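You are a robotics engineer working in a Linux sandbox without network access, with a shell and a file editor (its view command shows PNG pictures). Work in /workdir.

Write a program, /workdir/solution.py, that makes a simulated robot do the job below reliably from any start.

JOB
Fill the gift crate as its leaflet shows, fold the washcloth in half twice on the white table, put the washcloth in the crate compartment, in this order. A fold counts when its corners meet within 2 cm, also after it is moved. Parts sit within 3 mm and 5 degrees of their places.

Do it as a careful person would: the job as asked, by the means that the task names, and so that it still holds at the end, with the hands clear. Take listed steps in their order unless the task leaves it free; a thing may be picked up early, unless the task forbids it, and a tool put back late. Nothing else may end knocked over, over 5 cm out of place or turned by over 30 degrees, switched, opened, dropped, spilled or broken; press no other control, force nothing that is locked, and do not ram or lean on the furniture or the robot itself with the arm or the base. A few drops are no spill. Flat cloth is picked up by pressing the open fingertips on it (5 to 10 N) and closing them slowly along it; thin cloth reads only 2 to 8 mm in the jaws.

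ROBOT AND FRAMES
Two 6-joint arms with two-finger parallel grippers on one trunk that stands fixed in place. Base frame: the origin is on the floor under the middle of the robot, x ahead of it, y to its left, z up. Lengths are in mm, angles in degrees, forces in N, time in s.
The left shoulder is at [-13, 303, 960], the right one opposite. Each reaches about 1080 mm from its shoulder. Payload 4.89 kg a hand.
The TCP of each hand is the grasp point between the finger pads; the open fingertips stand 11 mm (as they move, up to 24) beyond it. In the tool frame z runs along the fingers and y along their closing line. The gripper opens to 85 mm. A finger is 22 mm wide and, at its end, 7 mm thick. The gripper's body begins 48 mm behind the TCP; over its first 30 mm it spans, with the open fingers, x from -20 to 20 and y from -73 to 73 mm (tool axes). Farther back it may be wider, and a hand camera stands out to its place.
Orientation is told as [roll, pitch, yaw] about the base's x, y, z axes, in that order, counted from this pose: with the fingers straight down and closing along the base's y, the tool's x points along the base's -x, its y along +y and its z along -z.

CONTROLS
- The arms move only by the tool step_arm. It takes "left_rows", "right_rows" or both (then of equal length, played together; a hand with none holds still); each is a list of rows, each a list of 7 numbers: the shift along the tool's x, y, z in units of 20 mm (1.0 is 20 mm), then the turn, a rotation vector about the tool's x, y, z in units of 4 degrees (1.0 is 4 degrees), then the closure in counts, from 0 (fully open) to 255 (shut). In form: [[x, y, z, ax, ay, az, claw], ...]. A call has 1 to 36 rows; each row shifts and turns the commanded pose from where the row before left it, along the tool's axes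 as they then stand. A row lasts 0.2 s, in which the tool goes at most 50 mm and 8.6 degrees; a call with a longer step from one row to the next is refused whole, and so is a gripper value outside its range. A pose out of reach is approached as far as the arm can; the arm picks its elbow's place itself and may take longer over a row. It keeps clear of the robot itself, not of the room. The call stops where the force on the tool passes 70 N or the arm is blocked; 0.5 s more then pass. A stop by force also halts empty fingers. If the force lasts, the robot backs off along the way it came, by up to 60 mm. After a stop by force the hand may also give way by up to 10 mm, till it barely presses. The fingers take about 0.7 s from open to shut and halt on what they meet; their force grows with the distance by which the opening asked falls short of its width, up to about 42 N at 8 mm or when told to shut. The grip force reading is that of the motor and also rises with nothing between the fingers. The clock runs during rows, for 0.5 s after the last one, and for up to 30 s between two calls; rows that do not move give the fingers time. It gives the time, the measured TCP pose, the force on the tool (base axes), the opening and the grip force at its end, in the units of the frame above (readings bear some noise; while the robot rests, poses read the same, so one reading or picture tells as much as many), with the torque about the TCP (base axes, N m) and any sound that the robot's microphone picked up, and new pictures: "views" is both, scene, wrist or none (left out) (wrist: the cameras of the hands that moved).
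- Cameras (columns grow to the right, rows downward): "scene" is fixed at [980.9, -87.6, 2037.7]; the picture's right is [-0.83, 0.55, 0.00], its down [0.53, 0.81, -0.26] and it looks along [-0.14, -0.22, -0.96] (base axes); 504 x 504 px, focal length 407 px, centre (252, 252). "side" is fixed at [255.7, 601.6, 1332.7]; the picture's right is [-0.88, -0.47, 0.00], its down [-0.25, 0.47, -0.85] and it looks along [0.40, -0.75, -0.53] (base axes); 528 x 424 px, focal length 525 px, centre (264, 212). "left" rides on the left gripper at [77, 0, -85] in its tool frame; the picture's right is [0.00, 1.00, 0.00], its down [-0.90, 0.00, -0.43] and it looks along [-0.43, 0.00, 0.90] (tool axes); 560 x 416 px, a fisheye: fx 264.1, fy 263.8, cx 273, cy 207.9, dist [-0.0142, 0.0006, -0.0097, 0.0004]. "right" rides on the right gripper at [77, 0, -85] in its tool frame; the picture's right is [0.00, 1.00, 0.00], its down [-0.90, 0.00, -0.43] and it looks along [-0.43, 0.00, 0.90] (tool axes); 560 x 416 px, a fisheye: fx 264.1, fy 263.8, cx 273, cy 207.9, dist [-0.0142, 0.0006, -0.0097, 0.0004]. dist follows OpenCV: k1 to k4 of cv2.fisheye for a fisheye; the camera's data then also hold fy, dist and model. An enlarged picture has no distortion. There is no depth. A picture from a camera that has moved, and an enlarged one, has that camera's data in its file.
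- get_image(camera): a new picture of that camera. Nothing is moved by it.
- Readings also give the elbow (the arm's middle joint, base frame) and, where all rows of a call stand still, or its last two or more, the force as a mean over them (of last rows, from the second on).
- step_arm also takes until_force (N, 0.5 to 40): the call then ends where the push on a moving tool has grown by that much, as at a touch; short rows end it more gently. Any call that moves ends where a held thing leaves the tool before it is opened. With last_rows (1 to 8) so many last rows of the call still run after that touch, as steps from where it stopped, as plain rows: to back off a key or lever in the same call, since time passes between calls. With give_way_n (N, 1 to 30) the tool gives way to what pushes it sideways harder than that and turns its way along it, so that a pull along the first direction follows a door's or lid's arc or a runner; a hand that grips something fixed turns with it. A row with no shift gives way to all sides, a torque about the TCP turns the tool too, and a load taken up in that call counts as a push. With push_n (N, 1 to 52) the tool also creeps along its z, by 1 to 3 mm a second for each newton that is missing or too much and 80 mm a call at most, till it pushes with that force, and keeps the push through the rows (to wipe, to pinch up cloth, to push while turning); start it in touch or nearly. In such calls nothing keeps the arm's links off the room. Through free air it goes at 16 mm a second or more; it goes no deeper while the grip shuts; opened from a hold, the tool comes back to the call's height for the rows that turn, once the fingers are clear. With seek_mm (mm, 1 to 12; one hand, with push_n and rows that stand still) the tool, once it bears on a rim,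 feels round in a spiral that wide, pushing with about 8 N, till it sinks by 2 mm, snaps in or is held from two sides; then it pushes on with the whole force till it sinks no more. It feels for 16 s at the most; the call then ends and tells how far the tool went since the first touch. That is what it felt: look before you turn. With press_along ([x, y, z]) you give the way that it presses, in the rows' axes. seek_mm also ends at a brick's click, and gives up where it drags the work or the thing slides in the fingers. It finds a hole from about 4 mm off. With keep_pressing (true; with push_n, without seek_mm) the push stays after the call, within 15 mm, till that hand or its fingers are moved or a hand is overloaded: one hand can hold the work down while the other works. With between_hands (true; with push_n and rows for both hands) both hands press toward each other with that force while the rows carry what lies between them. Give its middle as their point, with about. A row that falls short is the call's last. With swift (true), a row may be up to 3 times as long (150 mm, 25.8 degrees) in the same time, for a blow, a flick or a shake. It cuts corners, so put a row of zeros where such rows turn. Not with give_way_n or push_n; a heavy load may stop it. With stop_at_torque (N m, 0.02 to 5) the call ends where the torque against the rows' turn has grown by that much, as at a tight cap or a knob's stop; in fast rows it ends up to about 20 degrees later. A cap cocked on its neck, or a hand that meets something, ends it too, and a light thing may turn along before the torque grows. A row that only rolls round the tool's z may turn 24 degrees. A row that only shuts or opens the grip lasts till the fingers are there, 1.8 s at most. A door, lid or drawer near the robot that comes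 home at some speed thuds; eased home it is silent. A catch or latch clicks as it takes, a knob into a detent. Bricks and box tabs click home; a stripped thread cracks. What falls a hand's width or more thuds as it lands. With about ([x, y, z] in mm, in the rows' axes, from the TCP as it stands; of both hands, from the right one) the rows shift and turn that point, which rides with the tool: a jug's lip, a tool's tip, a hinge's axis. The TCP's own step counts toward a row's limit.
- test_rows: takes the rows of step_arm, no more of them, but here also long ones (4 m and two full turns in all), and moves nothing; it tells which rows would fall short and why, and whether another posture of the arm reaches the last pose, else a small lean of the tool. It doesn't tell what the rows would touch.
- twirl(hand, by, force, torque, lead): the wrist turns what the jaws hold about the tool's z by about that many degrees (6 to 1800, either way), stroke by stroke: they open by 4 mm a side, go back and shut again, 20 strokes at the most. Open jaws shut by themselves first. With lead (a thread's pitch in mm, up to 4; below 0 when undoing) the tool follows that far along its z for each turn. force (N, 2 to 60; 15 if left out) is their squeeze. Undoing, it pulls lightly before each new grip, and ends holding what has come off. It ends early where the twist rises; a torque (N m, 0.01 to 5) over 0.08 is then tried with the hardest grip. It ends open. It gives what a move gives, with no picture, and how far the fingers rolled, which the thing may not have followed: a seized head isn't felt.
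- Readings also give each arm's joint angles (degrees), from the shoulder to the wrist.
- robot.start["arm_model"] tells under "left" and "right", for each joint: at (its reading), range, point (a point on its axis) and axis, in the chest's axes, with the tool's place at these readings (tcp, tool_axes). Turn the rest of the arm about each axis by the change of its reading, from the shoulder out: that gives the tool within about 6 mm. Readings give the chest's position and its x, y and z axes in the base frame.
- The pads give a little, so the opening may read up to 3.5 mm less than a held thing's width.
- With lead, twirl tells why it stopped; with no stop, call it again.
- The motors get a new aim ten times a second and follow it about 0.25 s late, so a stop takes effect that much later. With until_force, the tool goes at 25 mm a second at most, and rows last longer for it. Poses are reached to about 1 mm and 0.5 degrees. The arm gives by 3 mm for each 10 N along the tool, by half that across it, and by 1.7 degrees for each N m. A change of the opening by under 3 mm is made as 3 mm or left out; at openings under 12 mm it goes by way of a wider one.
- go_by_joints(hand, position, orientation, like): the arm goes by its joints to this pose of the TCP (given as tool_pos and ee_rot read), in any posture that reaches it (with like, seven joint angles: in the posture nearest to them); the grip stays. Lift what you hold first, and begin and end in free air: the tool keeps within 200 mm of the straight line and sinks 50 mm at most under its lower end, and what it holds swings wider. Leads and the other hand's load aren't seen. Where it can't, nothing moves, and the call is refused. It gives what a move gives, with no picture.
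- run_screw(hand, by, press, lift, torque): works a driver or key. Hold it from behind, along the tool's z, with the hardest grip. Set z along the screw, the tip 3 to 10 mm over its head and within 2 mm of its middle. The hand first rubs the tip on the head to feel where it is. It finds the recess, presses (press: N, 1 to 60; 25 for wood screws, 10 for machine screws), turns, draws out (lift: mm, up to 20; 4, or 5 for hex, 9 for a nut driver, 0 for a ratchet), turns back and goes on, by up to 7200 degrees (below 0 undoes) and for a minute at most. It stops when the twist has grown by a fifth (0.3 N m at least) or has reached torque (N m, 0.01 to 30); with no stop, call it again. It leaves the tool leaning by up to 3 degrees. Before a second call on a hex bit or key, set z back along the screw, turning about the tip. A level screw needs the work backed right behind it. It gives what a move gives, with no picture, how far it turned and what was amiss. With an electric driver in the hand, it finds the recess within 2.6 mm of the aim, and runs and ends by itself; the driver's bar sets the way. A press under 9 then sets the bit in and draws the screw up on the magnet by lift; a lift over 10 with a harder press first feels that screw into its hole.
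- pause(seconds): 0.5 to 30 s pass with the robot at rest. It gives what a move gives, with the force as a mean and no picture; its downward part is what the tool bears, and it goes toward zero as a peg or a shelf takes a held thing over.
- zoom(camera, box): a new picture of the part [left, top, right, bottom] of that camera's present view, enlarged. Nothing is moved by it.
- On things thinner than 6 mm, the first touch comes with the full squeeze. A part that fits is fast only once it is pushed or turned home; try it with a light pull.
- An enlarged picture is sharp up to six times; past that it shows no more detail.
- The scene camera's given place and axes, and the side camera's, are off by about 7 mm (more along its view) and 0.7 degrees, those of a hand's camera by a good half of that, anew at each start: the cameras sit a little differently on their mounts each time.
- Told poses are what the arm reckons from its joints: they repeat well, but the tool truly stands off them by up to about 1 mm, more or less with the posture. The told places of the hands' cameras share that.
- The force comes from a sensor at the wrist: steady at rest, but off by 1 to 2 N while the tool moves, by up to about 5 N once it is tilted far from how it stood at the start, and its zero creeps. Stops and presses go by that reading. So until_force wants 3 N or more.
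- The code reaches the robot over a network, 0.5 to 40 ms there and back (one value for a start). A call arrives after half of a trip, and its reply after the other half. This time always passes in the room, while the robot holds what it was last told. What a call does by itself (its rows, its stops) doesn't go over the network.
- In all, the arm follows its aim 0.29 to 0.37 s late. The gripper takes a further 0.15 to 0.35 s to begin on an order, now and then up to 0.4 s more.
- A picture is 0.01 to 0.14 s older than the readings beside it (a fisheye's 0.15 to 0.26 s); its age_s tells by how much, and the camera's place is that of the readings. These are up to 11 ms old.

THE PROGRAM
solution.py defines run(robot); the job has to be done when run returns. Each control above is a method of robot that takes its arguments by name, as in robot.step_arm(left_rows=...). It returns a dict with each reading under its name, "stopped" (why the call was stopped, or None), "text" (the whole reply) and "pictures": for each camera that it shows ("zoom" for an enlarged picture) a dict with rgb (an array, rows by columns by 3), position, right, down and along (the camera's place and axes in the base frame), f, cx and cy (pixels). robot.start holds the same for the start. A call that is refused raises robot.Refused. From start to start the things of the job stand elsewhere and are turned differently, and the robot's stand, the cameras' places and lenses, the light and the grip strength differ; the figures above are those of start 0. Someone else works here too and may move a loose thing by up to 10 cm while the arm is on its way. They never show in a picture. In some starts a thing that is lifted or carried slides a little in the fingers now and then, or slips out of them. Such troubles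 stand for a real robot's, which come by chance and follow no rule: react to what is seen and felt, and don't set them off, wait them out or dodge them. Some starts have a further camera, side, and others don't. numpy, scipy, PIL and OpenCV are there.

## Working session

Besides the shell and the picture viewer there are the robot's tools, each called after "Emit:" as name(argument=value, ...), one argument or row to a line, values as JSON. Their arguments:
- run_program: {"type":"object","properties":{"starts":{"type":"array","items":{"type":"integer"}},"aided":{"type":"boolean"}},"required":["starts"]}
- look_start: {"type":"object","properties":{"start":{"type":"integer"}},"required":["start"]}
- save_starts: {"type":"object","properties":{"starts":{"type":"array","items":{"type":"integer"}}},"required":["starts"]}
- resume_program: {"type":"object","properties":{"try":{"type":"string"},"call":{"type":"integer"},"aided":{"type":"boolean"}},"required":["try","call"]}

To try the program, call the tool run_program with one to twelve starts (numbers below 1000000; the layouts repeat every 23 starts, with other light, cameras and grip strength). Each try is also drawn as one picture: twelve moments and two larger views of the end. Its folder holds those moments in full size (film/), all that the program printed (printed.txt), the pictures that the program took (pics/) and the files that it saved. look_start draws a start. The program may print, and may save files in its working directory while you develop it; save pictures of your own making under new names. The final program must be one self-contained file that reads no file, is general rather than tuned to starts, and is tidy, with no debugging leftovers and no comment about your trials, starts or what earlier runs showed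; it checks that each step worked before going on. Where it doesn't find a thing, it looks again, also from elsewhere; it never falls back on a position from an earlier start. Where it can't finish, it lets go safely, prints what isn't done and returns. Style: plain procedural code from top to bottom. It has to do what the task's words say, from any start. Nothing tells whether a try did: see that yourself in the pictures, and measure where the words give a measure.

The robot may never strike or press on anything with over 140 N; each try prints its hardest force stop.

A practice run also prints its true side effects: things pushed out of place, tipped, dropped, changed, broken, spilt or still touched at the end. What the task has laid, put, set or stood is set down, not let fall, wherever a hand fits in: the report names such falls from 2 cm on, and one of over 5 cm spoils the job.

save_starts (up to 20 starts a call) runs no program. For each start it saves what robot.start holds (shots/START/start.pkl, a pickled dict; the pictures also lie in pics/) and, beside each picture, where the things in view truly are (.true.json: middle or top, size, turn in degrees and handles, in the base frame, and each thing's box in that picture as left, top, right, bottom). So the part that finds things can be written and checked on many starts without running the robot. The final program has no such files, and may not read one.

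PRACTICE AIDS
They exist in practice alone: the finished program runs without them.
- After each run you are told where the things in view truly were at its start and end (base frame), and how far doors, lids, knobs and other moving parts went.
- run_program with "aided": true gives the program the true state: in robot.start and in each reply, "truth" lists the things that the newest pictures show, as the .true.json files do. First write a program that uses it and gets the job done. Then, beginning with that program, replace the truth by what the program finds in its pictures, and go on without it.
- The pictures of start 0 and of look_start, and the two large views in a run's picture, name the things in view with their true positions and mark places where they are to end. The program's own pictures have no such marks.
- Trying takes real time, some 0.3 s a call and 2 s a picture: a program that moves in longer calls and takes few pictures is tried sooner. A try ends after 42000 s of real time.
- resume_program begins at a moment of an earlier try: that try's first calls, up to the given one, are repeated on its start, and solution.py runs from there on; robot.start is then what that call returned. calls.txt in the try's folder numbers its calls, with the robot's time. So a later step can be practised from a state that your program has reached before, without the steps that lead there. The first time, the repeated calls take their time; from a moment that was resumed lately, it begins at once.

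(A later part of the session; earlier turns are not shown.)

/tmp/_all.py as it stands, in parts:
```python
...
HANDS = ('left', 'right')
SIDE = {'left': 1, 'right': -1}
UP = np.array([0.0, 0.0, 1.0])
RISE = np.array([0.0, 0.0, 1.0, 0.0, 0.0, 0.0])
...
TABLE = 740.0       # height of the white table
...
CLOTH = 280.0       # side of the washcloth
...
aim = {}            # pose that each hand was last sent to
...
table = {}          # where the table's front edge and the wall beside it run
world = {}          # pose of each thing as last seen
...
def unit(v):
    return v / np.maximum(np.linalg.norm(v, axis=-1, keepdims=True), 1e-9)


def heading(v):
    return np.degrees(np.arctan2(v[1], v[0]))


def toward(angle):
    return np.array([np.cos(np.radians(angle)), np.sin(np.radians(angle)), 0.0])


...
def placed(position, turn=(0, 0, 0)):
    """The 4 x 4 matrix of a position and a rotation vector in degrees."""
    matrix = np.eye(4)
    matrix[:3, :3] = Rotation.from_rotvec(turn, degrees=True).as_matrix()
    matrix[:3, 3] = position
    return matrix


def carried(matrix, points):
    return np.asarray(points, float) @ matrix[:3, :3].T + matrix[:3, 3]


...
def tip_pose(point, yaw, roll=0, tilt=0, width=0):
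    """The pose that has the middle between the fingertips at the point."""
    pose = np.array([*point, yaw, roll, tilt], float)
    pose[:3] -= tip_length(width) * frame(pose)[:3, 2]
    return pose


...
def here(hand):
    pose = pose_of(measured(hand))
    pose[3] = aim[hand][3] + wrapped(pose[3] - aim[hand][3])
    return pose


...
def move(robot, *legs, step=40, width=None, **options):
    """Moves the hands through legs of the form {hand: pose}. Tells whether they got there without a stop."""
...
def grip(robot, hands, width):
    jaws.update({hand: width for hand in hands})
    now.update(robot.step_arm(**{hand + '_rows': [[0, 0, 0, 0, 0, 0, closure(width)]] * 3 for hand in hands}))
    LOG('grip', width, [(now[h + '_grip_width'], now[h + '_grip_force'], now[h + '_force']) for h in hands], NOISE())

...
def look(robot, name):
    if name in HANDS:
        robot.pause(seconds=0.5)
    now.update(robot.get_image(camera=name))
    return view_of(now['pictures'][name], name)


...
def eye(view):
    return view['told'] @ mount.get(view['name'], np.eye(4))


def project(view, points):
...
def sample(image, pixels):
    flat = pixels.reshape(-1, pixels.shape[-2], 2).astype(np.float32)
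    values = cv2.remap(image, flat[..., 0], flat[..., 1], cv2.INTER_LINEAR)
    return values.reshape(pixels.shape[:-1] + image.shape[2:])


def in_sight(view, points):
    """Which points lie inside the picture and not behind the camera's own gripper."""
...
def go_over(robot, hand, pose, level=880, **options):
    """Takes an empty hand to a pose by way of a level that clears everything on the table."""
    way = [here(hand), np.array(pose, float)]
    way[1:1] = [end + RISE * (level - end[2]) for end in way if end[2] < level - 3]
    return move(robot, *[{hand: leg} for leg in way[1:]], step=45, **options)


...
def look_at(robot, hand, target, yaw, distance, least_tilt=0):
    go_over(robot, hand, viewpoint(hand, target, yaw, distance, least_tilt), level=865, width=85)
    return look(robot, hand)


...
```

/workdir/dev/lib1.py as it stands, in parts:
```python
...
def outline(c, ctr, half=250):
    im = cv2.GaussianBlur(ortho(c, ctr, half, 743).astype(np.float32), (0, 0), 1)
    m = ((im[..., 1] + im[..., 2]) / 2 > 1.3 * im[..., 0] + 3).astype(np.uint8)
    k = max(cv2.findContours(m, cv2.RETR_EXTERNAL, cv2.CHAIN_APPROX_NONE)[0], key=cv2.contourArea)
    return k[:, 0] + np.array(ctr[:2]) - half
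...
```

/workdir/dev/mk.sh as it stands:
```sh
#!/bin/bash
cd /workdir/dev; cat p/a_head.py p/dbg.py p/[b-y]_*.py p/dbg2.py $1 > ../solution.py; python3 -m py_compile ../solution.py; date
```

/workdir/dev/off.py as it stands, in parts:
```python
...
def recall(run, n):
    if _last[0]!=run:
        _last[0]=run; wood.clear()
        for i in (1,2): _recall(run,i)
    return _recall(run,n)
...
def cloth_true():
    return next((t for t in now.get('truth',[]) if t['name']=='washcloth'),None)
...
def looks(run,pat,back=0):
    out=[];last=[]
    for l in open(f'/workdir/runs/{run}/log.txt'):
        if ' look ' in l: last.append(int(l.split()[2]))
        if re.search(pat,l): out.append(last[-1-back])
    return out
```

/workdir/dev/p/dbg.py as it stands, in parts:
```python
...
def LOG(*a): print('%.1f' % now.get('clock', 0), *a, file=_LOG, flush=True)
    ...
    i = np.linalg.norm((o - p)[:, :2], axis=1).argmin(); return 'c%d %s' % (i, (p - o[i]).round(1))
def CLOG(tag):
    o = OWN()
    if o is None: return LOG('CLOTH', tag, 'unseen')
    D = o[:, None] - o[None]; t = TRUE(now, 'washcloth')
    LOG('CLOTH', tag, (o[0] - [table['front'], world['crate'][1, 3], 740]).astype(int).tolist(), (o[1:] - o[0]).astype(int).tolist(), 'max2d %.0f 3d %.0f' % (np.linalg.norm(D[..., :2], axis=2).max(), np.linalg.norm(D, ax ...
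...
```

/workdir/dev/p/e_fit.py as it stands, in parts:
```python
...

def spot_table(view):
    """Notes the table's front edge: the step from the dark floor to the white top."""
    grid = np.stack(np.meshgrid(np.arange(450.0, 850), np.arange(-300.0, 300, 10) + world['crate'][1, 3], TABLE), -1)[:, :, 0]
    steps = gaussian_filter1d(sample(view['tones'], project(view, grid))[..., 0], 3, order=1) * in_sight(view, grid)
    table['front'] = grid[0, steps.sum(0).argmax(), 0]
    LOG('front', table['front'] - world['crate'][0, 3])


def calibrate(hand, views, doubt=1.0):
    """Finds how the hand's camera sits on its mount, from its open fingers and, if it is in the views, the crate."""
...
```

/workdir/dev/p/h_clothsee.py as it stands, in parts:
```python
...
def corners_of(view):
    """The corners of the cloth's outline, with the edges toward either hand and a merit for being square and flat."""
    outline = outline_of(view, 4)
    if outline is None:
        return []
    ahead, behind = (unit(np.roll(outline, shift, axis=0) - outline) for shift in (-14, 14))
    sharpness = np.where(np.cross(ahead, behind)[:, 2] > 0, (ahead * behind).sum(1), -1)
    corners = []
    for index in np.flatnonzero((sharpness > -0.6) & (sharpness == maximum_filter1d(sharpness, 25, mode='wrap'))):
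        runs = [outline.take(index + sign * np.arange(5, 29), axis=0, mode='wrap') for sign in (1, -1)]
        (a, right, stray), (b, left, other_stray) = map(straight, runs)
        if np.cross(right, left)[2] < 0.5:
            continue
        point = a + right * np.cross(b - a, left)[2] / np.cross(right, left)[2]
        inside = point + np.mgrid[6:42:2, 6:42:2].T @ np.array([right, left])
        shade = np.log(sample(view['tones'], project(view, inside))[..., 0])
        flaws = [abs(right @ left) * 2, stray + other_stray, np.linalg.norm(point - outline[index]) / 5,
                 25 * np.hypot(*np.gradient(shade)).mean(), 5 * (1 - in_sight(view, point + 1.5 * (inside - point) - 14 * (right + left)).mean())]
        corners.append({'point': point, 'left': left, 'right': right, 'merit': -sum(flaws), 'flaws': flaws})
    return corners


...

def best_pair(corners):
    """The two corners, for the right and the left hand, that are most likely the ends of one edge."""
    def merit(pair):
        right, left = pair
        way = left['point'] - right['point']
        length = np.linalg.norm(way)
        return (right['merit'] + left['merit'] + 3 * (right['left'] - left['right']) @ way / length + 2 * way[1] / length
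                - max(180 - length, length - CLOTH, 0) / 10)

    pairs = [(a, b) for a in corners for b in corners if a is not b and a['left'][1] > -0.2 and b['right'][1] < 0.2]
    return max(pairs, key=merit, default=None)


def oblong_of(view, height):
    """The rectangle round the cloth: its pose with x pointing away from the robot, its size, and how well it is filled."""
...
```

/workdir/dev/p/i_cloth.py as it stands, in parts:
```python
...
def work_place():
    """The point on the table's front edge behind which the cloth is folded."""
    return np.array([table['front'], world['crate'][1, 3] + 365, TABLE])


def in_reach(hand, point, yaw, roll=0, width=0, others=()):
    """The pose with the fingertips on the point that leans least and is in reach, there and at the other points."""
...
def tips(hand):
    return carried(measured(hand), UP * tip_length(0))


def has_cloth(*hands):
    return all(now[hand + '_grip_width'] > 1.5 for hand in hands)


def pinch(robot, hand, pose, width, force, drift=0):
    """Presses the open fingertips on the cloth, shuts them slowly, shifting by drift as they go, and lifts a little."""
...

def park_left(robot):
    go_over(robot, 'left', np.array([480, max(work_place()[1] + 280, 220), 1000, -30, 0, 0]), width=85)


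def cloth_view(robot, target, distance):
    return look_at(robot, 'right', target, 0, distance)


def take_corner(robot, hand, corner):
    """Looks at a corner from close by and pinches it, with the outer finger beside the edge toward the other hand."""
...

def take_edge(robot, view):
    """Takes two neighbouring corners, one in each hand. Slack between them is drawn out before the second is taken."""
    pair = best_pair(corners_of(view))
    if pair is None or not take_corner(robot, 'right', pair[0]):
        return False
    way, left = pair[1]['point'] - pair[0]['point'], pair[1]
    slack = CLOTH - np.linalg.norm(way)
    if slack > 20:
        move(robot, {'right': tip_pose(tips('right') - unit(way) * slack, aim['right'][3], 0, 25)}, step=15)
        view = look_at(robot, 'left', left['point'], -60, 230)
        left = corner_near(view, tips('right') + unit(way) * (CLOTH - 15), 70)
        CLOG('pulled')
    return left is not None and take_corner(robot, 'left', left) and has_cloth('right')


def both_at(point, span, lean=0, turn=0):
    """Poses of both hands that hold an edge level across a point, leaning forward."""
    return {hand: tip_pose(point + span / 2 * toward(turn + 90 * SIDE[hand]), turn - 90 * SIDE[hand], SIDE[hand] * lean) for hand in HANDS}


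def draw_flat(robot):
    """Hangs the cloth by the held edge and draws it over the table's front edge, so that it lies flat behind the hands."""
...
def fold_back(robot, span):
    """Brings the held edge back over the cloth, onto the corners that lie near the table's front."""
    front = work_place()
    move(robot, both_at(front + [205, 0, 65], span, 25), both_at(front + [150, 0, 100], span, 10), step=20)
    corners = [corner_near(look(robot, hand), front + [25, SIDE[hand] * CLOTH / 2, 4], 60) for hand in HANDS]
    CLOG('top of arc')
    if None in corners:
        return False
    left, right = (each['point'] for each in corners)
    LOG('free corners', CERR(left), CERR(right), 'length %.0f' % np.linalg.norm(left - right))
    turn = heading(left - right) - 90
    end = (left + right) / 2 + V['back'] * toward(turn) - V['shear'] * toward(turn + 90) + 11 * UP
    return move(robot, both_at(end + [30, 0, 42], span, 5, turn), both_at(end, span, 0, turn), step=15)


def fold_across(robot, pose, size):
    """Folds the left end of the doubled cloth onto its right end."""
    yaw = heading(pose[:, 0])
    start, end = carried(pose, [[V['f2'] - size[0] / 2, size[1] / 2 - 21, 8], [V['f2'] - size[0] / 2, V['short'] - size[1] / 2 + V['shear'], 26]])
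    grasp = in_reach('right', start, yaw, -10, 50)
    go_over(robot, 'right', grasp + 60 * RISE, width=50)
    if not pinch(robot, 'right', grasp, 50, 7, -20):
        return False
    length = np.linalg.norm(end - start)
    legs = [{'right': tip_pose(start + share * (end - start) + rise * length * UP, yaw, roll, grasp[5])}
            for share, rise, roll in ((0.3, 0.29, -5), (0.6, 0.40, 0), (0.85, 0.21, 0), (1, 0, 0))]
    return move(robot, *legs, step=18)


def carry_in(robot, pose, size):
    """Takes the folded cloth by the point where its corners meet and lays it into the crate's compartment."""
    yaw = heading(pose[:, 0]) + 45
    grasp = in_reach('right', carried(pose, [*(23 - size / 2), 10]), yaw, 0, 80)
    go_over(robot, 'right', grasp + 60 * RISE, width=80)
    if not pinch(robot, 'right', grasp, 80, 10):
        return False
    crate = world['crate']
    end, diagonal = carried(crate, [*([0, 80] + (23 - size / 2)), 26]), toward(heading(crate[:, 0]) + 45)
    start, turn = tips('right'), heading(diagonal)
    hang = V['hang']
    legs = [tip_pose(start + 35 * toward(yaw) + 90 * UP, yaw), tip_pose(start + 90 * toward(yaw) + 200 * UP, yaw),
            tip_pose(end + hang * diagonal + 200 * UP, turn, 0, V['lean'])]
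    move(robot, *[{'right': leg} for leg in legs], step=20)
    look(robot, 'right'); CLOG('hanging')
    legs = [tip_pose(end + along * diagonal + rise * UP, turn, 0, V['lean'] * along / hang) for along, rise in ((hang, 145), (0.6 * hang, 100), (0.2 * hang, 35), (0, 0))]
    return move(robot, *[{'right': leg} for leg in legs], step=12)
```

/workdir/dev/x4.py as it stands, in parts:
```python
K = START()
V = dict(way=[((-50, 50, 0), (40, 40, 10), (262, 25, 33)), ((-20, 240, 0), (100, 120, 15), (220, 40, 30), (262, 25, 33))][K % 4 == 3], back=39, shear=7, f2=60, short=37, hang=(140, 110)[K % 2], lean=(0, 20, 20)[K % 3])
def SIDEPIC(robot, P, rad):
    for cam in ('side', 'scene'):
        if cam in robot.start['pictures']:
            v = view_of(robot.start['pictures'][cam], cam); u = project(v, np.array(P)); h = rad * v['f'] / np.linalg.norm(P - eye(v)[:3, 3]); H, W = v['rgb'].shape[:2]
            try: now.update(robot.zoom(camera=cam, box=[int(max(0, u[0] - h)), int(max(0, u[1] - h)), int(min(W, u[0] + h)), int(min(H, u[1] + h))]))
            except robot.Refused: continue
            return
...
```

View /tmp/c.png

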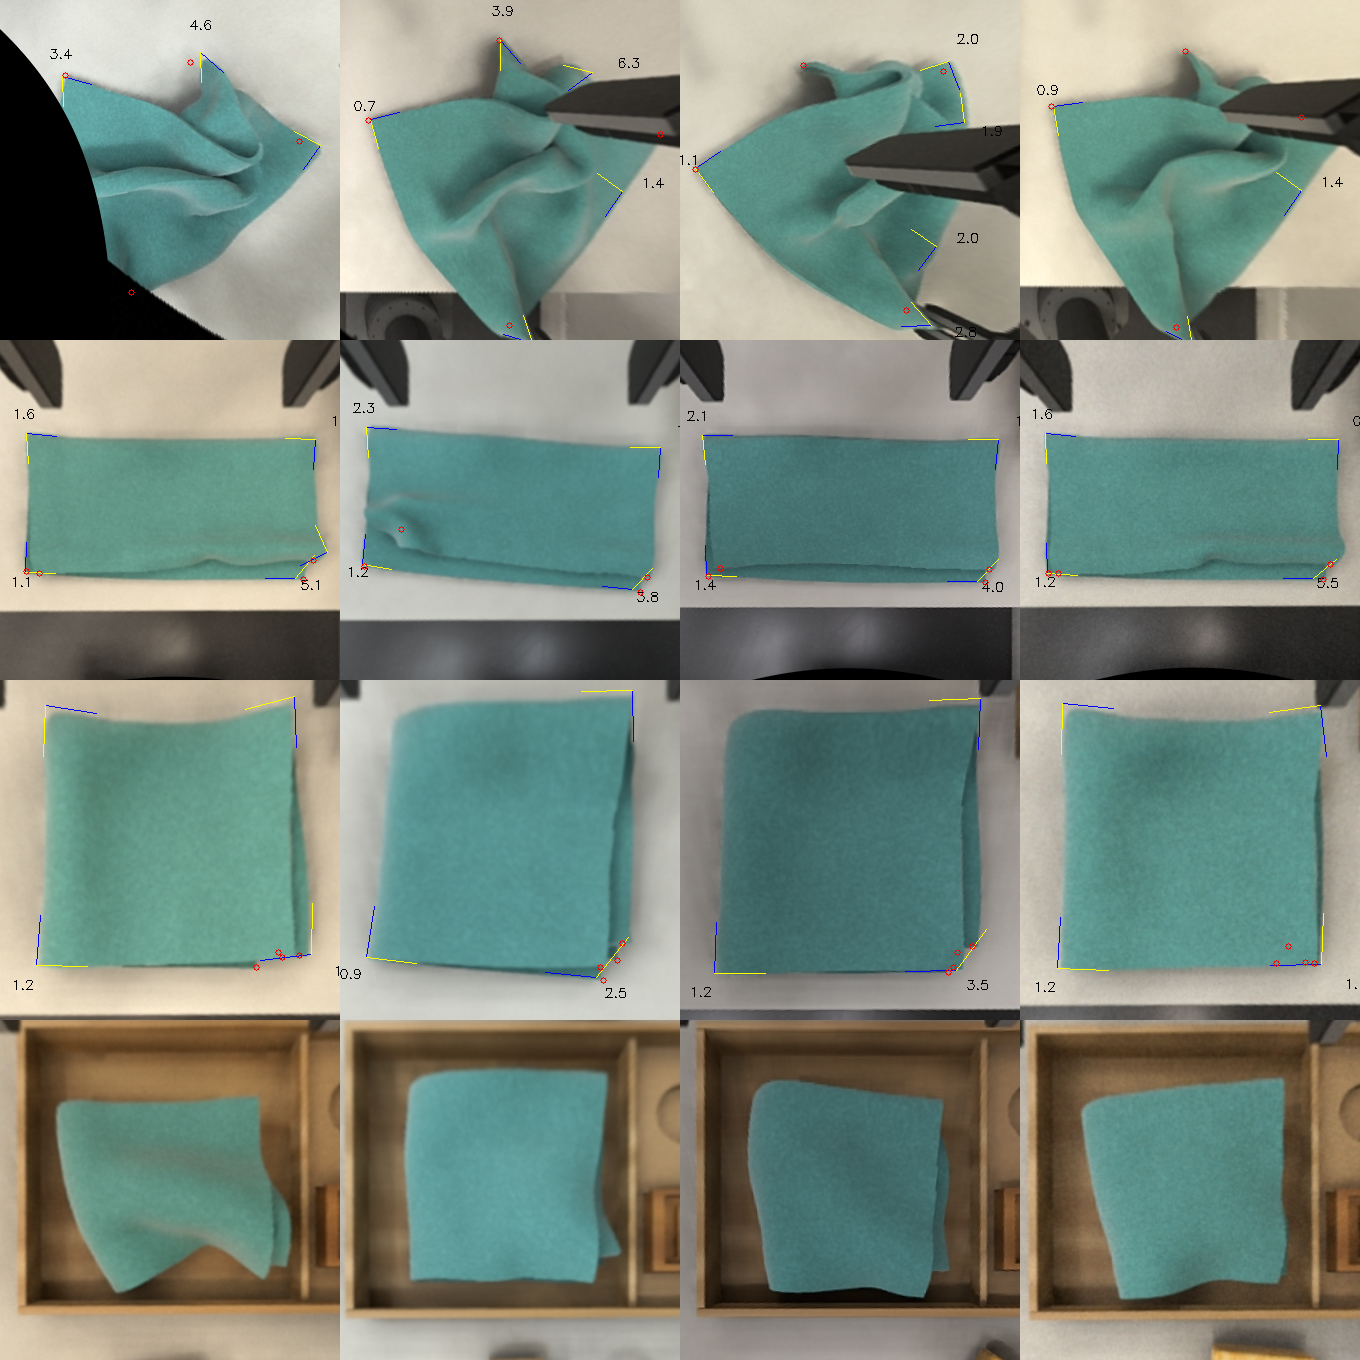

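```bash
cd /workdir/dev; cat > ed.py <<'E'
def sub(f,a,b,c=1):
    s=open(f).read(); assert a in s,(f,a); open(f,'w').write(s.replace(a,b) if c==0 else s.replace(a,b,c))
def redef(f,name,new):
    import re
    s=open(f).read(); m=re.search(r'^def %s\(.*?(?=^def |^# ---|\Z)'%name,s,re.S|re.M); assert m,name
    open(f,'w').write((s[:m.start()]+(new.strip('\n')+'\n\n\n' if new else '')+s[m.end():]).rstrip('\n')+'\n')
E
python3 - <<'E'
from ed import *
f='p/h_clothsee.py'
sub(f,"        if np.cross(right, left)[2] < 0.5:\n","        beside = np.vstack([runs[0] - 6 * left, runs[1] - 6 * right])\n        if np.cross(right, left)[2] < 0.5 or not in_sight(view, beside).all():\n")
sub(f,", 5 * (1 - in_sight(view, point + 1.5 * (inside - point) - 14 * (right + left)).mean())]","]")
sub(f,"        flaws = [abs(right @ left) * 2, stray + other_stray, np.linalg.norm(point - outline[index]) / 5,\n                 25","        flaws = [abs(right @ left) * 2, stray + other_stray, np.linalg.norm(point - outline[index]) / 5, 25")
redef(f,'best_pair','''
def best_pair(rights, lefts):
    """The two corners, for the right and the left hand, that are most likely the ends of one edge."""
    def merit(pair):
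        right, left = pair
        way = left['point'] - right['point']
        length = np.linalg.norm(way)
        return (right['merit'] + left['merit'] + 3 * (right['left'] - left['right']) @ way / length + 3 * way[1] / length
                - max(180 - length, length - CLOTH, 0) / 10)

    pairs = [(right, left) for right in rights for left in lefts if np.linalg.norm(right['point'] - left['point']) > 120]
    return max(pairs, key=merit, default=None)
''')
E
cat > /tmp/t3.py <<'E'
exec(open('/workdir/dev/off.py').read())
for k in range(12):
    run=f'014_start{k}'
    for n in looks(run,'CLOTH seen')[:2]:
        v=recall(run,n); o=np.array(cloth_true()['own_corners']); C=corners_of(v); p=best_pair(C,C)
        idx=lambda c:(int(np.linalg.norm((o-c['point'])[:,:2],axis=1).argmin()),round(float(np.linalg.norm((o-c['point'])[:,:2],axis=1).min())),round(float(c['merit']),1))
        print(k,[idx(c) for c in p],'| all',[idx(c) for c in C],in_sight(v,o).astype(int))
v=recall('014_start0',2); x=np.arange(600.,660,3); print(sample(v['tones'],project(v,np.stack([x,0*x-467,0*x+740],-1)))[:,0], eye(v)[:3,3])
E
python3 /tmp/t3.py
```

```text
0 [(2, 2, -1.6), (3, 1, -1.6)] | all [(0, 45, -5.9), (0, 18, -3.2), (3, 1, -1.6), (3, 44, -5.5), (2, 2, -1.6)] [1 1 1 1]
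0 [(1, 2, -1.6), (0, 2, -0.8)] | all [(0, 2, -0.8), (1, 2, -1.6)] [1 1 1 1]
1 [(2, 1, -1.1), (3, 2, -1.4)] | all [(1, 15, -4.2), (0, 4, -3.7), (3, 2, -1.4), (3, 61, -3.2), (2, 1, -1.1)] [1 1 1 1]
1 [(1, 2, -1.2), (0, 0, -0.9)] | all [(2, 30, -3.7), (3, 34, -2.7), (0, 0, -0.9), (1, 2, -1.2)] [1 1 1 1]
2 [(2, 6, -2.9), (3, 3, -1.8)] | all [(1, 13, -4.9), (0, 28, -2.4), (3, 3, -1.8), (3, 55, -4.1), (2, 6, -2.9)] [1 1 1 1]
2 [(1, 18, -2.2), (2, 3, -1.3)] | all [(1, 18, -2.2), (0, 21, -3.2), (0, 55, -2.9), (3, 3, -1.1), (3, 90, -3.1), (2, 3, -1.3)] [1 1 1 1]
3 [(2, 1, -0.9), (3, 2, -2.0)] | all [(1, 4, -5.9), (0, 31, -3.2), (3, 2, -2.0), (2, 1, -0.9)] [1 1 1 1]
3 [(2, 4, -1.1), (3, 2, -1.4)] | all [(1, 19, -3.2), (0, 39, -4.8), (3, 2, -1.4), (2, 4, -1.1)] [1 1 1 1]
4 [(2, 3, -1.0), (3, 2, -1.6)] | all [(0, 49, -3.0), (0, 43, -3.1), (3, 2, -1.6), (2, 3, -1.0)] [1 1 1 1]
4 [(1, 2, -1.2), (0, 2, -0.8)] | all [(3, 34, -2.1), (0, 2, -0.8), (1, 2, -1.2)] [1 1 1 1]
5 [(2, 2, -1.0), (3, 4, -2.5)] | all [(1, 10, -2.9), (0, 17, -3.7), (3, 4, -2.5), (3, 42, -4.2), (2, 2, -1.0)] [1 1 1 1]
5 [(1, 2, -1.2), (3, 2, -0.9)] | all [(1, 2, -1.2), (0, 26, -5.8), (3, 2, -0.9)] [1 1 0 1]
6 [(0, 64, -2.0), (2, 5, -3.8)] | all [(1, 25, -3.7), (0, 64, -2.0), (0, 32, -2.0), (3, 4, -3.5), (3, 39, -5.9), (2, 5, -3.8)] [1 1 1 1]
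6 [(1, 2, -1.3), (0, 1, -0.4)] | all [(2, 4, -1.3), (3, 7, -1.2), (0, 1, -0.4), (1, 2, -1.3)] [1 1 1 1]
7 [(2, 0, -1.3), (3, 0, -1.3)] | all [(1, 5, -3.6), (0, 14, -2.0), (3, 0, -1.3), (3, 52, -5.5), (2, 0, -1.3)] [1 1 1 1]
7 [(1, 1, -0.9), (0, 1, -0.9)] | all [(0, 1, -0.9), (1, 1, -0.9)] [1 1 1 1]
8 [(2, 2, -1.1), (3, 1, -1.3)] | all [(1, 5, -4.5), (0, 5, -4.2), (3, 1, -1.3), (3, 52, -4.6), (2, 2, -1.1)] [1 1 1 1]
8 [(1, 1, -1.2), (0, 2, -0.9)] | all [(0, 2, -0.9), (1, 1, -1.2)] [1 1 1 1]
9 [(2, 1, -0.6), (3, 2, -1.6)] | all [(1, 38, -4.5), (0, 20, -1.9), (3, 2, -1.6), (3, 41, -4.7), (2, 1, -0.6)] [1 1 1 1]
9 [(2, 1, -1.0), (3, 1, -1.0)] | all [(1, 31, -3.4), (0, 21, -3.9), (3, 1, -1.0), (2, 1, -1.0)] [1 1 1 1]
10 [(2, 1, -1.2), (3, 2, -1.4)] | all [(1, 29, -4.4), (0, 11, -2.3), (3, 2, -1.4), (3, 59, -5.1), (2, 1, -1.2)] [1 1 1 1]
10 [(2, 1, -1.0), (3, 1, -1.0)] | all [(0, 28, -7.1), (3, 1, -1.0), (2, 1, -1.0)] [1 1 1 1]
11 [(2, 2, -2.5), (3, 1, -2.2)] | all [(1, 5, -5.0), (0, 6, -3.5), (3, 1, -2.2), (2, 2, -2.5)] [1 1 1 1]
11 [(2, 3, -2.7), (3, 0, -1.1)] | all [(2, 3, -2.7), (1, 25, -2.8), (0, 2, -2.0), (3, 0, -1.1)] [1 1 1 1]
[0.   0.   0.75 0.74 0.74 0.73 0.82 0.98 1.   1.   1.01 1.01 1.02 1.01 1.02 1.02 1.02 1.02 1.02 1.03] [ 702.8 -473.  1097.1]
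```

```bash
cd /workdir/dev; python3 - <<'E'
from ed import *
f='p/h_clothsee.py'
sub(f,"'merit': -sum(flaws), 'flaws': flaws}","'merit': -sum(flaws), 'outline': outline}")
redef(f,'best_pair','''
def best_pair(rights, lefts):
    """The two corners, for the right and the left hand, that are most likely the ends of one edge."""
    def merit(pair):
        right, left = pair
        length = np.linalg.norm(left['point'] - right['point'])
        way = (left['point'] - right['point']) / length
        bulge = np.cross(way, left['outline'] - left['point'])[:, 2].max()
        return (right['merit'] + left['merit'] + 3 * (right['left'] - left['right']) @ way + 4 * way[1]
                - max(180 - length, length - CLOTH, 0) / 10 - bulge / 12)

    pairs = [(right, left) for right in rights for left in lefts if np.linalg.norm(right['point'] - left['point']) > 120]
    return max(pairs, key=merit, default=None)
''')
redef('p/e_fit.py','spot_table','''
def spot_table(view):
    """Notes the table's front edge: the step from the darker floor to the white top."""
    grid = np.stack(np.meshgrid(np.arange(450.0, 850), np.arange(-200.0, 200, 10) + world['crate'][1, 3], TABLE), -1)[:, :, 0]
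    light, seen = sample(view['tones'], project(view, grid))[..., 0], in_sight(view, grid)
    steps = (light[:, 6:] - light[:, :-6]) * (seen[:, 6:] & seen[:, :-6])
    table['front'] = grid[0, steps.sum(0).argmax() + 3, 0]
    LOG('front', table['front'] - world['crate'][0, 3])
''')
f='p/i_cloth.py'
redef(f,'take_edge','''
def take_edge(robot, view):
    """Takes two neighbouring corners, one in each hand. Slack between them is drawn out before the second is taken."""
    corners = corners_of(view)
    pair = best_pair(corners, corners)
    if pair is None or not take_corner(robot, 'right', pair[0]):
        return False
    way = pair[1]['point'] - pair[0]['point']
    slack = CLOTH - np.linalg.norm(way)
    if slack > 20:
        move(robot, {'right': tip_pose(tips('right') - unit(way) * slack, aim['right'][3], 0, 25)}, step=15)
        view = look_at(robot, 'left', pair[1]['point'] - 30 * unit(way), -60, 230)
        pair = best_pair([{'point': tips('right') - 15 * unit(way), 'left': unit(way), 'merit': 0}], corners_of(view))
        CLOG('pulled')
    return pair is not None and take_corner(robot, 'left', pair[1]) and has_cloth('right')
''')
redef(f,'let_go','''
def let_go(robot, hands, width, drift=0):
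    """Opens the fingers slowly, shifting by drift as they go, and rises."""
    for share in np.arange(1, 4) / 3 if drift else ():
        move(robot, {hand: here(hand) + [*toward(aim[hand][3] + 90) * drift / 3, 0, 0, 0] for hand in hands}, step=4, width=10 + share * (width - 10))
    grip(robot, hands, width)
    risen = {hand: here(hand) + 25 * RISE for hand in hands}
    move(robot, risen, step=12)
    move(robot, {hand: pose + RISE * max(0, 865 - pose[2]) for hand, pose in risen.items()})
''')
sub(f,"+ 11 * UP\n    return move(robot, both_at(end + [30, 0, 42], span, 5, turn), both_at(end, span, 0, turn), step=15)","+ V['z1'] * UP\n    return move(robot, both_at(end + [30, 0, 38], span, 0, turn), both_at(end, span, V['lean1'], turn), step=15)")
redef(f,'fold_across','''
def fold_across(robot, hand, pose, size):
    """Folds the left end of the doubled cloth onto its right end."""
    yaw = heading(pose[:, 0])
    start, end = carried(pose, [[V['f2'] - size[0] / 2, size[1] / 2 - 21, 8], [V['f2'] - size[0] / 2 + V['fx'], V['short'] - size[1] / 2, 26]])
    grasp = in_reach(hand, start, yaw, -10, 50)
    go_over(robot, hand, grasp + 60 * RISE, width=50)
    if not pinch(robot, hand, grasp, 50, 7, -20):
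        return False
    length = np.linalg.norm(end - start)
    legs = [{hand: tip_pose(start + share * (end - start) + rise * length * UP, yaw, roll, grasp[5])}
            for share, rise, roll in ((0.3, 0.29, -5), (0.6, 0.40, 0), (0.85, 0.21, 0), (1, 0, 0))]
    done = move(robot, *legs, step=18)
    look(robot, hand); CLOG('held2')
    return done
''')
redef(f,'carry_in','''
def carry_in(robot, pose, size, goal):
    """Takes the folded cloth by its spine and lays it down at the goal."""
    width, roll, drift = V['sw'], V['sroll'], -V['sdrift'] * (V['sw'] - 10) / 2
    spine = [0, size[1] / 2 + 4 - width / 2, 8]
    grasp = in_reach('right', carried(pose, spine), heading(pose[:, 0]), roll, width)
    go_over(robot, 'right', grasp + 60 * RISE, width=width)
    if not pinch(robot, 'right', grasp, width, 8, drift):
        return False

    def over(place, back, rise, lean):
        return {'right': tip_pose(carried(place, [0, spine[1] + drift - back, rise]), heading(place[:, 0]), lean, grasp[5])}

    move(robot, over(pose, 25, 75, roll), over(pose, 60, 185, 0), over(goal, 70, 185, 0), step=20)
    look(robot, 'right'); CLOG('hanging')
    move(robot, over(goal, 75, 135, -10), over(goal, 55, 95, roll), over(goal, 25, 45, roll), over(goal, 0, 18, roll), step=12)
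    look(robot, 'right'); CLOG('laid')
    let_go(robot, ['right'], width - 10, -drift * 0.8)
    return True
''')
sub(f,"def park_left(robot):\n    go_over(robot, 'left', np.array([480, max(work_place()[1] + 280, 220), 1000, -30, 0, 0]), width=85)","def park(robot, hand):\n    go_over(robot, hand, np.array([480, work_place()[1] + 330 * SIDE[hand], 1000, -30 * SIDE[hand], 0, 0]), width=85)")
sub(f,"front + [25, SIDE[hand] * CLOTH / 2, 4]","front + [35, SIDE[hand] * CLOTH / 2, 4]")
s=open('x4.py').read()
s=s[:s.index('V = dict')]+'''V = dict(way=((-50, 50, 0), (40, 40, 10), (262, 25, 33)), back=29, shear=(4, 0)[K % 4 == 3], f2=62, fx=3, short=(48, 43)[K % 4 == 3], z1=(12, 22)[K % 2], lean1=(-15, 0)[K % 3 == 0],
         **dict(zip(('sw', 'sroll', 'sdrift'), [(55, -15, 1), (55, -15, 0), (42, -18, 1), (70, -10, 1), (70, -10, 0), (55, 0, 1)][K // 2 % 6])))
'''+s[s.index('def SIDEPIC'):s.index('    park_left(robot)')]+'''    park(robot, 'left')
    front = work_place()
    target = front + [200, 100, 0]
    for attempt in range(3):
        view = cloth_view(robot, target, 340); target = front + [160, 0, 0]; CLOG('seen')
        span = take_edge(robot, view) and draw_flat(robot)
        done = span and fold_back(robot, span)
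        let_go(robot, HANDS, 50); park(robot, 'left')
        if done: break
    else: return
    pose, size, fill = oblong_of(cloth_view(robot, front + [105, 0, 0], 260), 7); CLOG('FOLD1'); LOG('oblong', size, '%.2f' % fill, heading(pose[:, 0]))
    hand = 'right' if front[1] < 0 else 'left'
    if hand == 'left': park(robot, 'right')
    fold_across(robot, hand, pose, size); let_go(robot, [hand], 40)
    if hand == 'left': park(robot, 'left')
    for test in range(3):
        pose, size, fill = oblong_of(cloth_view(robot, front + [105, -70, 0], 220), 12); CLOG('FOLD2'); LOG('oblong', size, '%.2f' % fill, heading(pose[:, 0]))
        carry_in(robot, pose, size, placed(front + [105, -60, 0]) if test < 2 else world['crate'] @ placed([0, 80, 6]))
    view = cloth_view(robot, carried(world['crate'], [0, 80, 20]), 240); CLOG('END')
'''
open('x4.py','w').write(s)
sub('p/dbg.py',"    D = o[:, None]","    o = o[ORDER(o, tag)]\n    D = o[:, None]")
sub('p/dbg.py',"def CLOG(","""_ORD = [0, 1, 2, 3]
def ORDER(o, tag):
    if tag == 'top of arc':
        low = sorted(np.argsort(o[:, 2])[:2], key=lambda i: o[i, 1]); high = sorted(np.argsort(o[:, 2])[2:], key=lambda i: o[i, 1])
        _ORD[:] = [low[0], high[0], high[1], low[1]]
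    return _ORD
def CLOG(""")
E
python3 /tmp/t3.py | cut -d'|' -f1 | tr '\n' ';'; ./mk.sh x4.py
```

```text
0 [(2, 2, -1.6), (3, 1, -1.6)] ;0 [(1, 2, -1.6), (0, 2, -0.8)] ;1 [(2, 1, -1.1), (3, 2, -1.4)] ;1 [(1, 2, -1.2), (0, 0, -0.9)] ;2 [(2, 6, -2.9), (3, 3, -1.8)] ;2 [(1, 18, -2.2), (2, 3, -1.3)] ;3 [(2, 1, -0.9), (3, 2, -2.0)] ;3 [(1, 19, -3.2), (2, 4, -1.1)] ;4 [(2, 3, -1.0), (3, 2, -1.6)] ;4 [(1, 2, -1.2), (0, 2, -0.8)] ;5 [(2, 2, -1.0), (3, 4, -2.5)] ;5 [(0, 26, -5.8), (1, 2, -1.2)] ;6 [(2, 5, -3.8), (3, 4, -3.5)] ;6 [(1, 2, -1.3), (0, 1, -0.4)] ;7 [(2, 0, -1.3), (3, 0, -1.3)] ;7 [(1, 1, -0.9), (0, 1, -0.9)] ;8 [(2, 2, -1.1), (3, 1, -1.3)] ;8 [(1, 1, -1.2), (0, 2, -0.9)] ;9 [(2, 1, -0.6), (3, 2, -1.6)] ;9 [(2, 1, -1.0), (3, 1, -1.0)] ;10 [(2, 1, -1.2), (3, 2, -1.4)] ;10 [(2, 1, -1.0), (3, 1, -1.0)] ;11 [(2, 2, -2.5), (3, 1, -2.2)] ;11 [(2, 3, -2.7), (3, 0, -1.1)] ;[0.   0.   0.75 0.74 0.74 0.73 0.82 0.98 1.   1.   1.01 1.01 1.02 1.01 1.02 1.02 1.02 1.02 1.02 1.03] [ 702.8 -473.  1097.1];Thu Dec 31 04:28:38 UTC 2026
```

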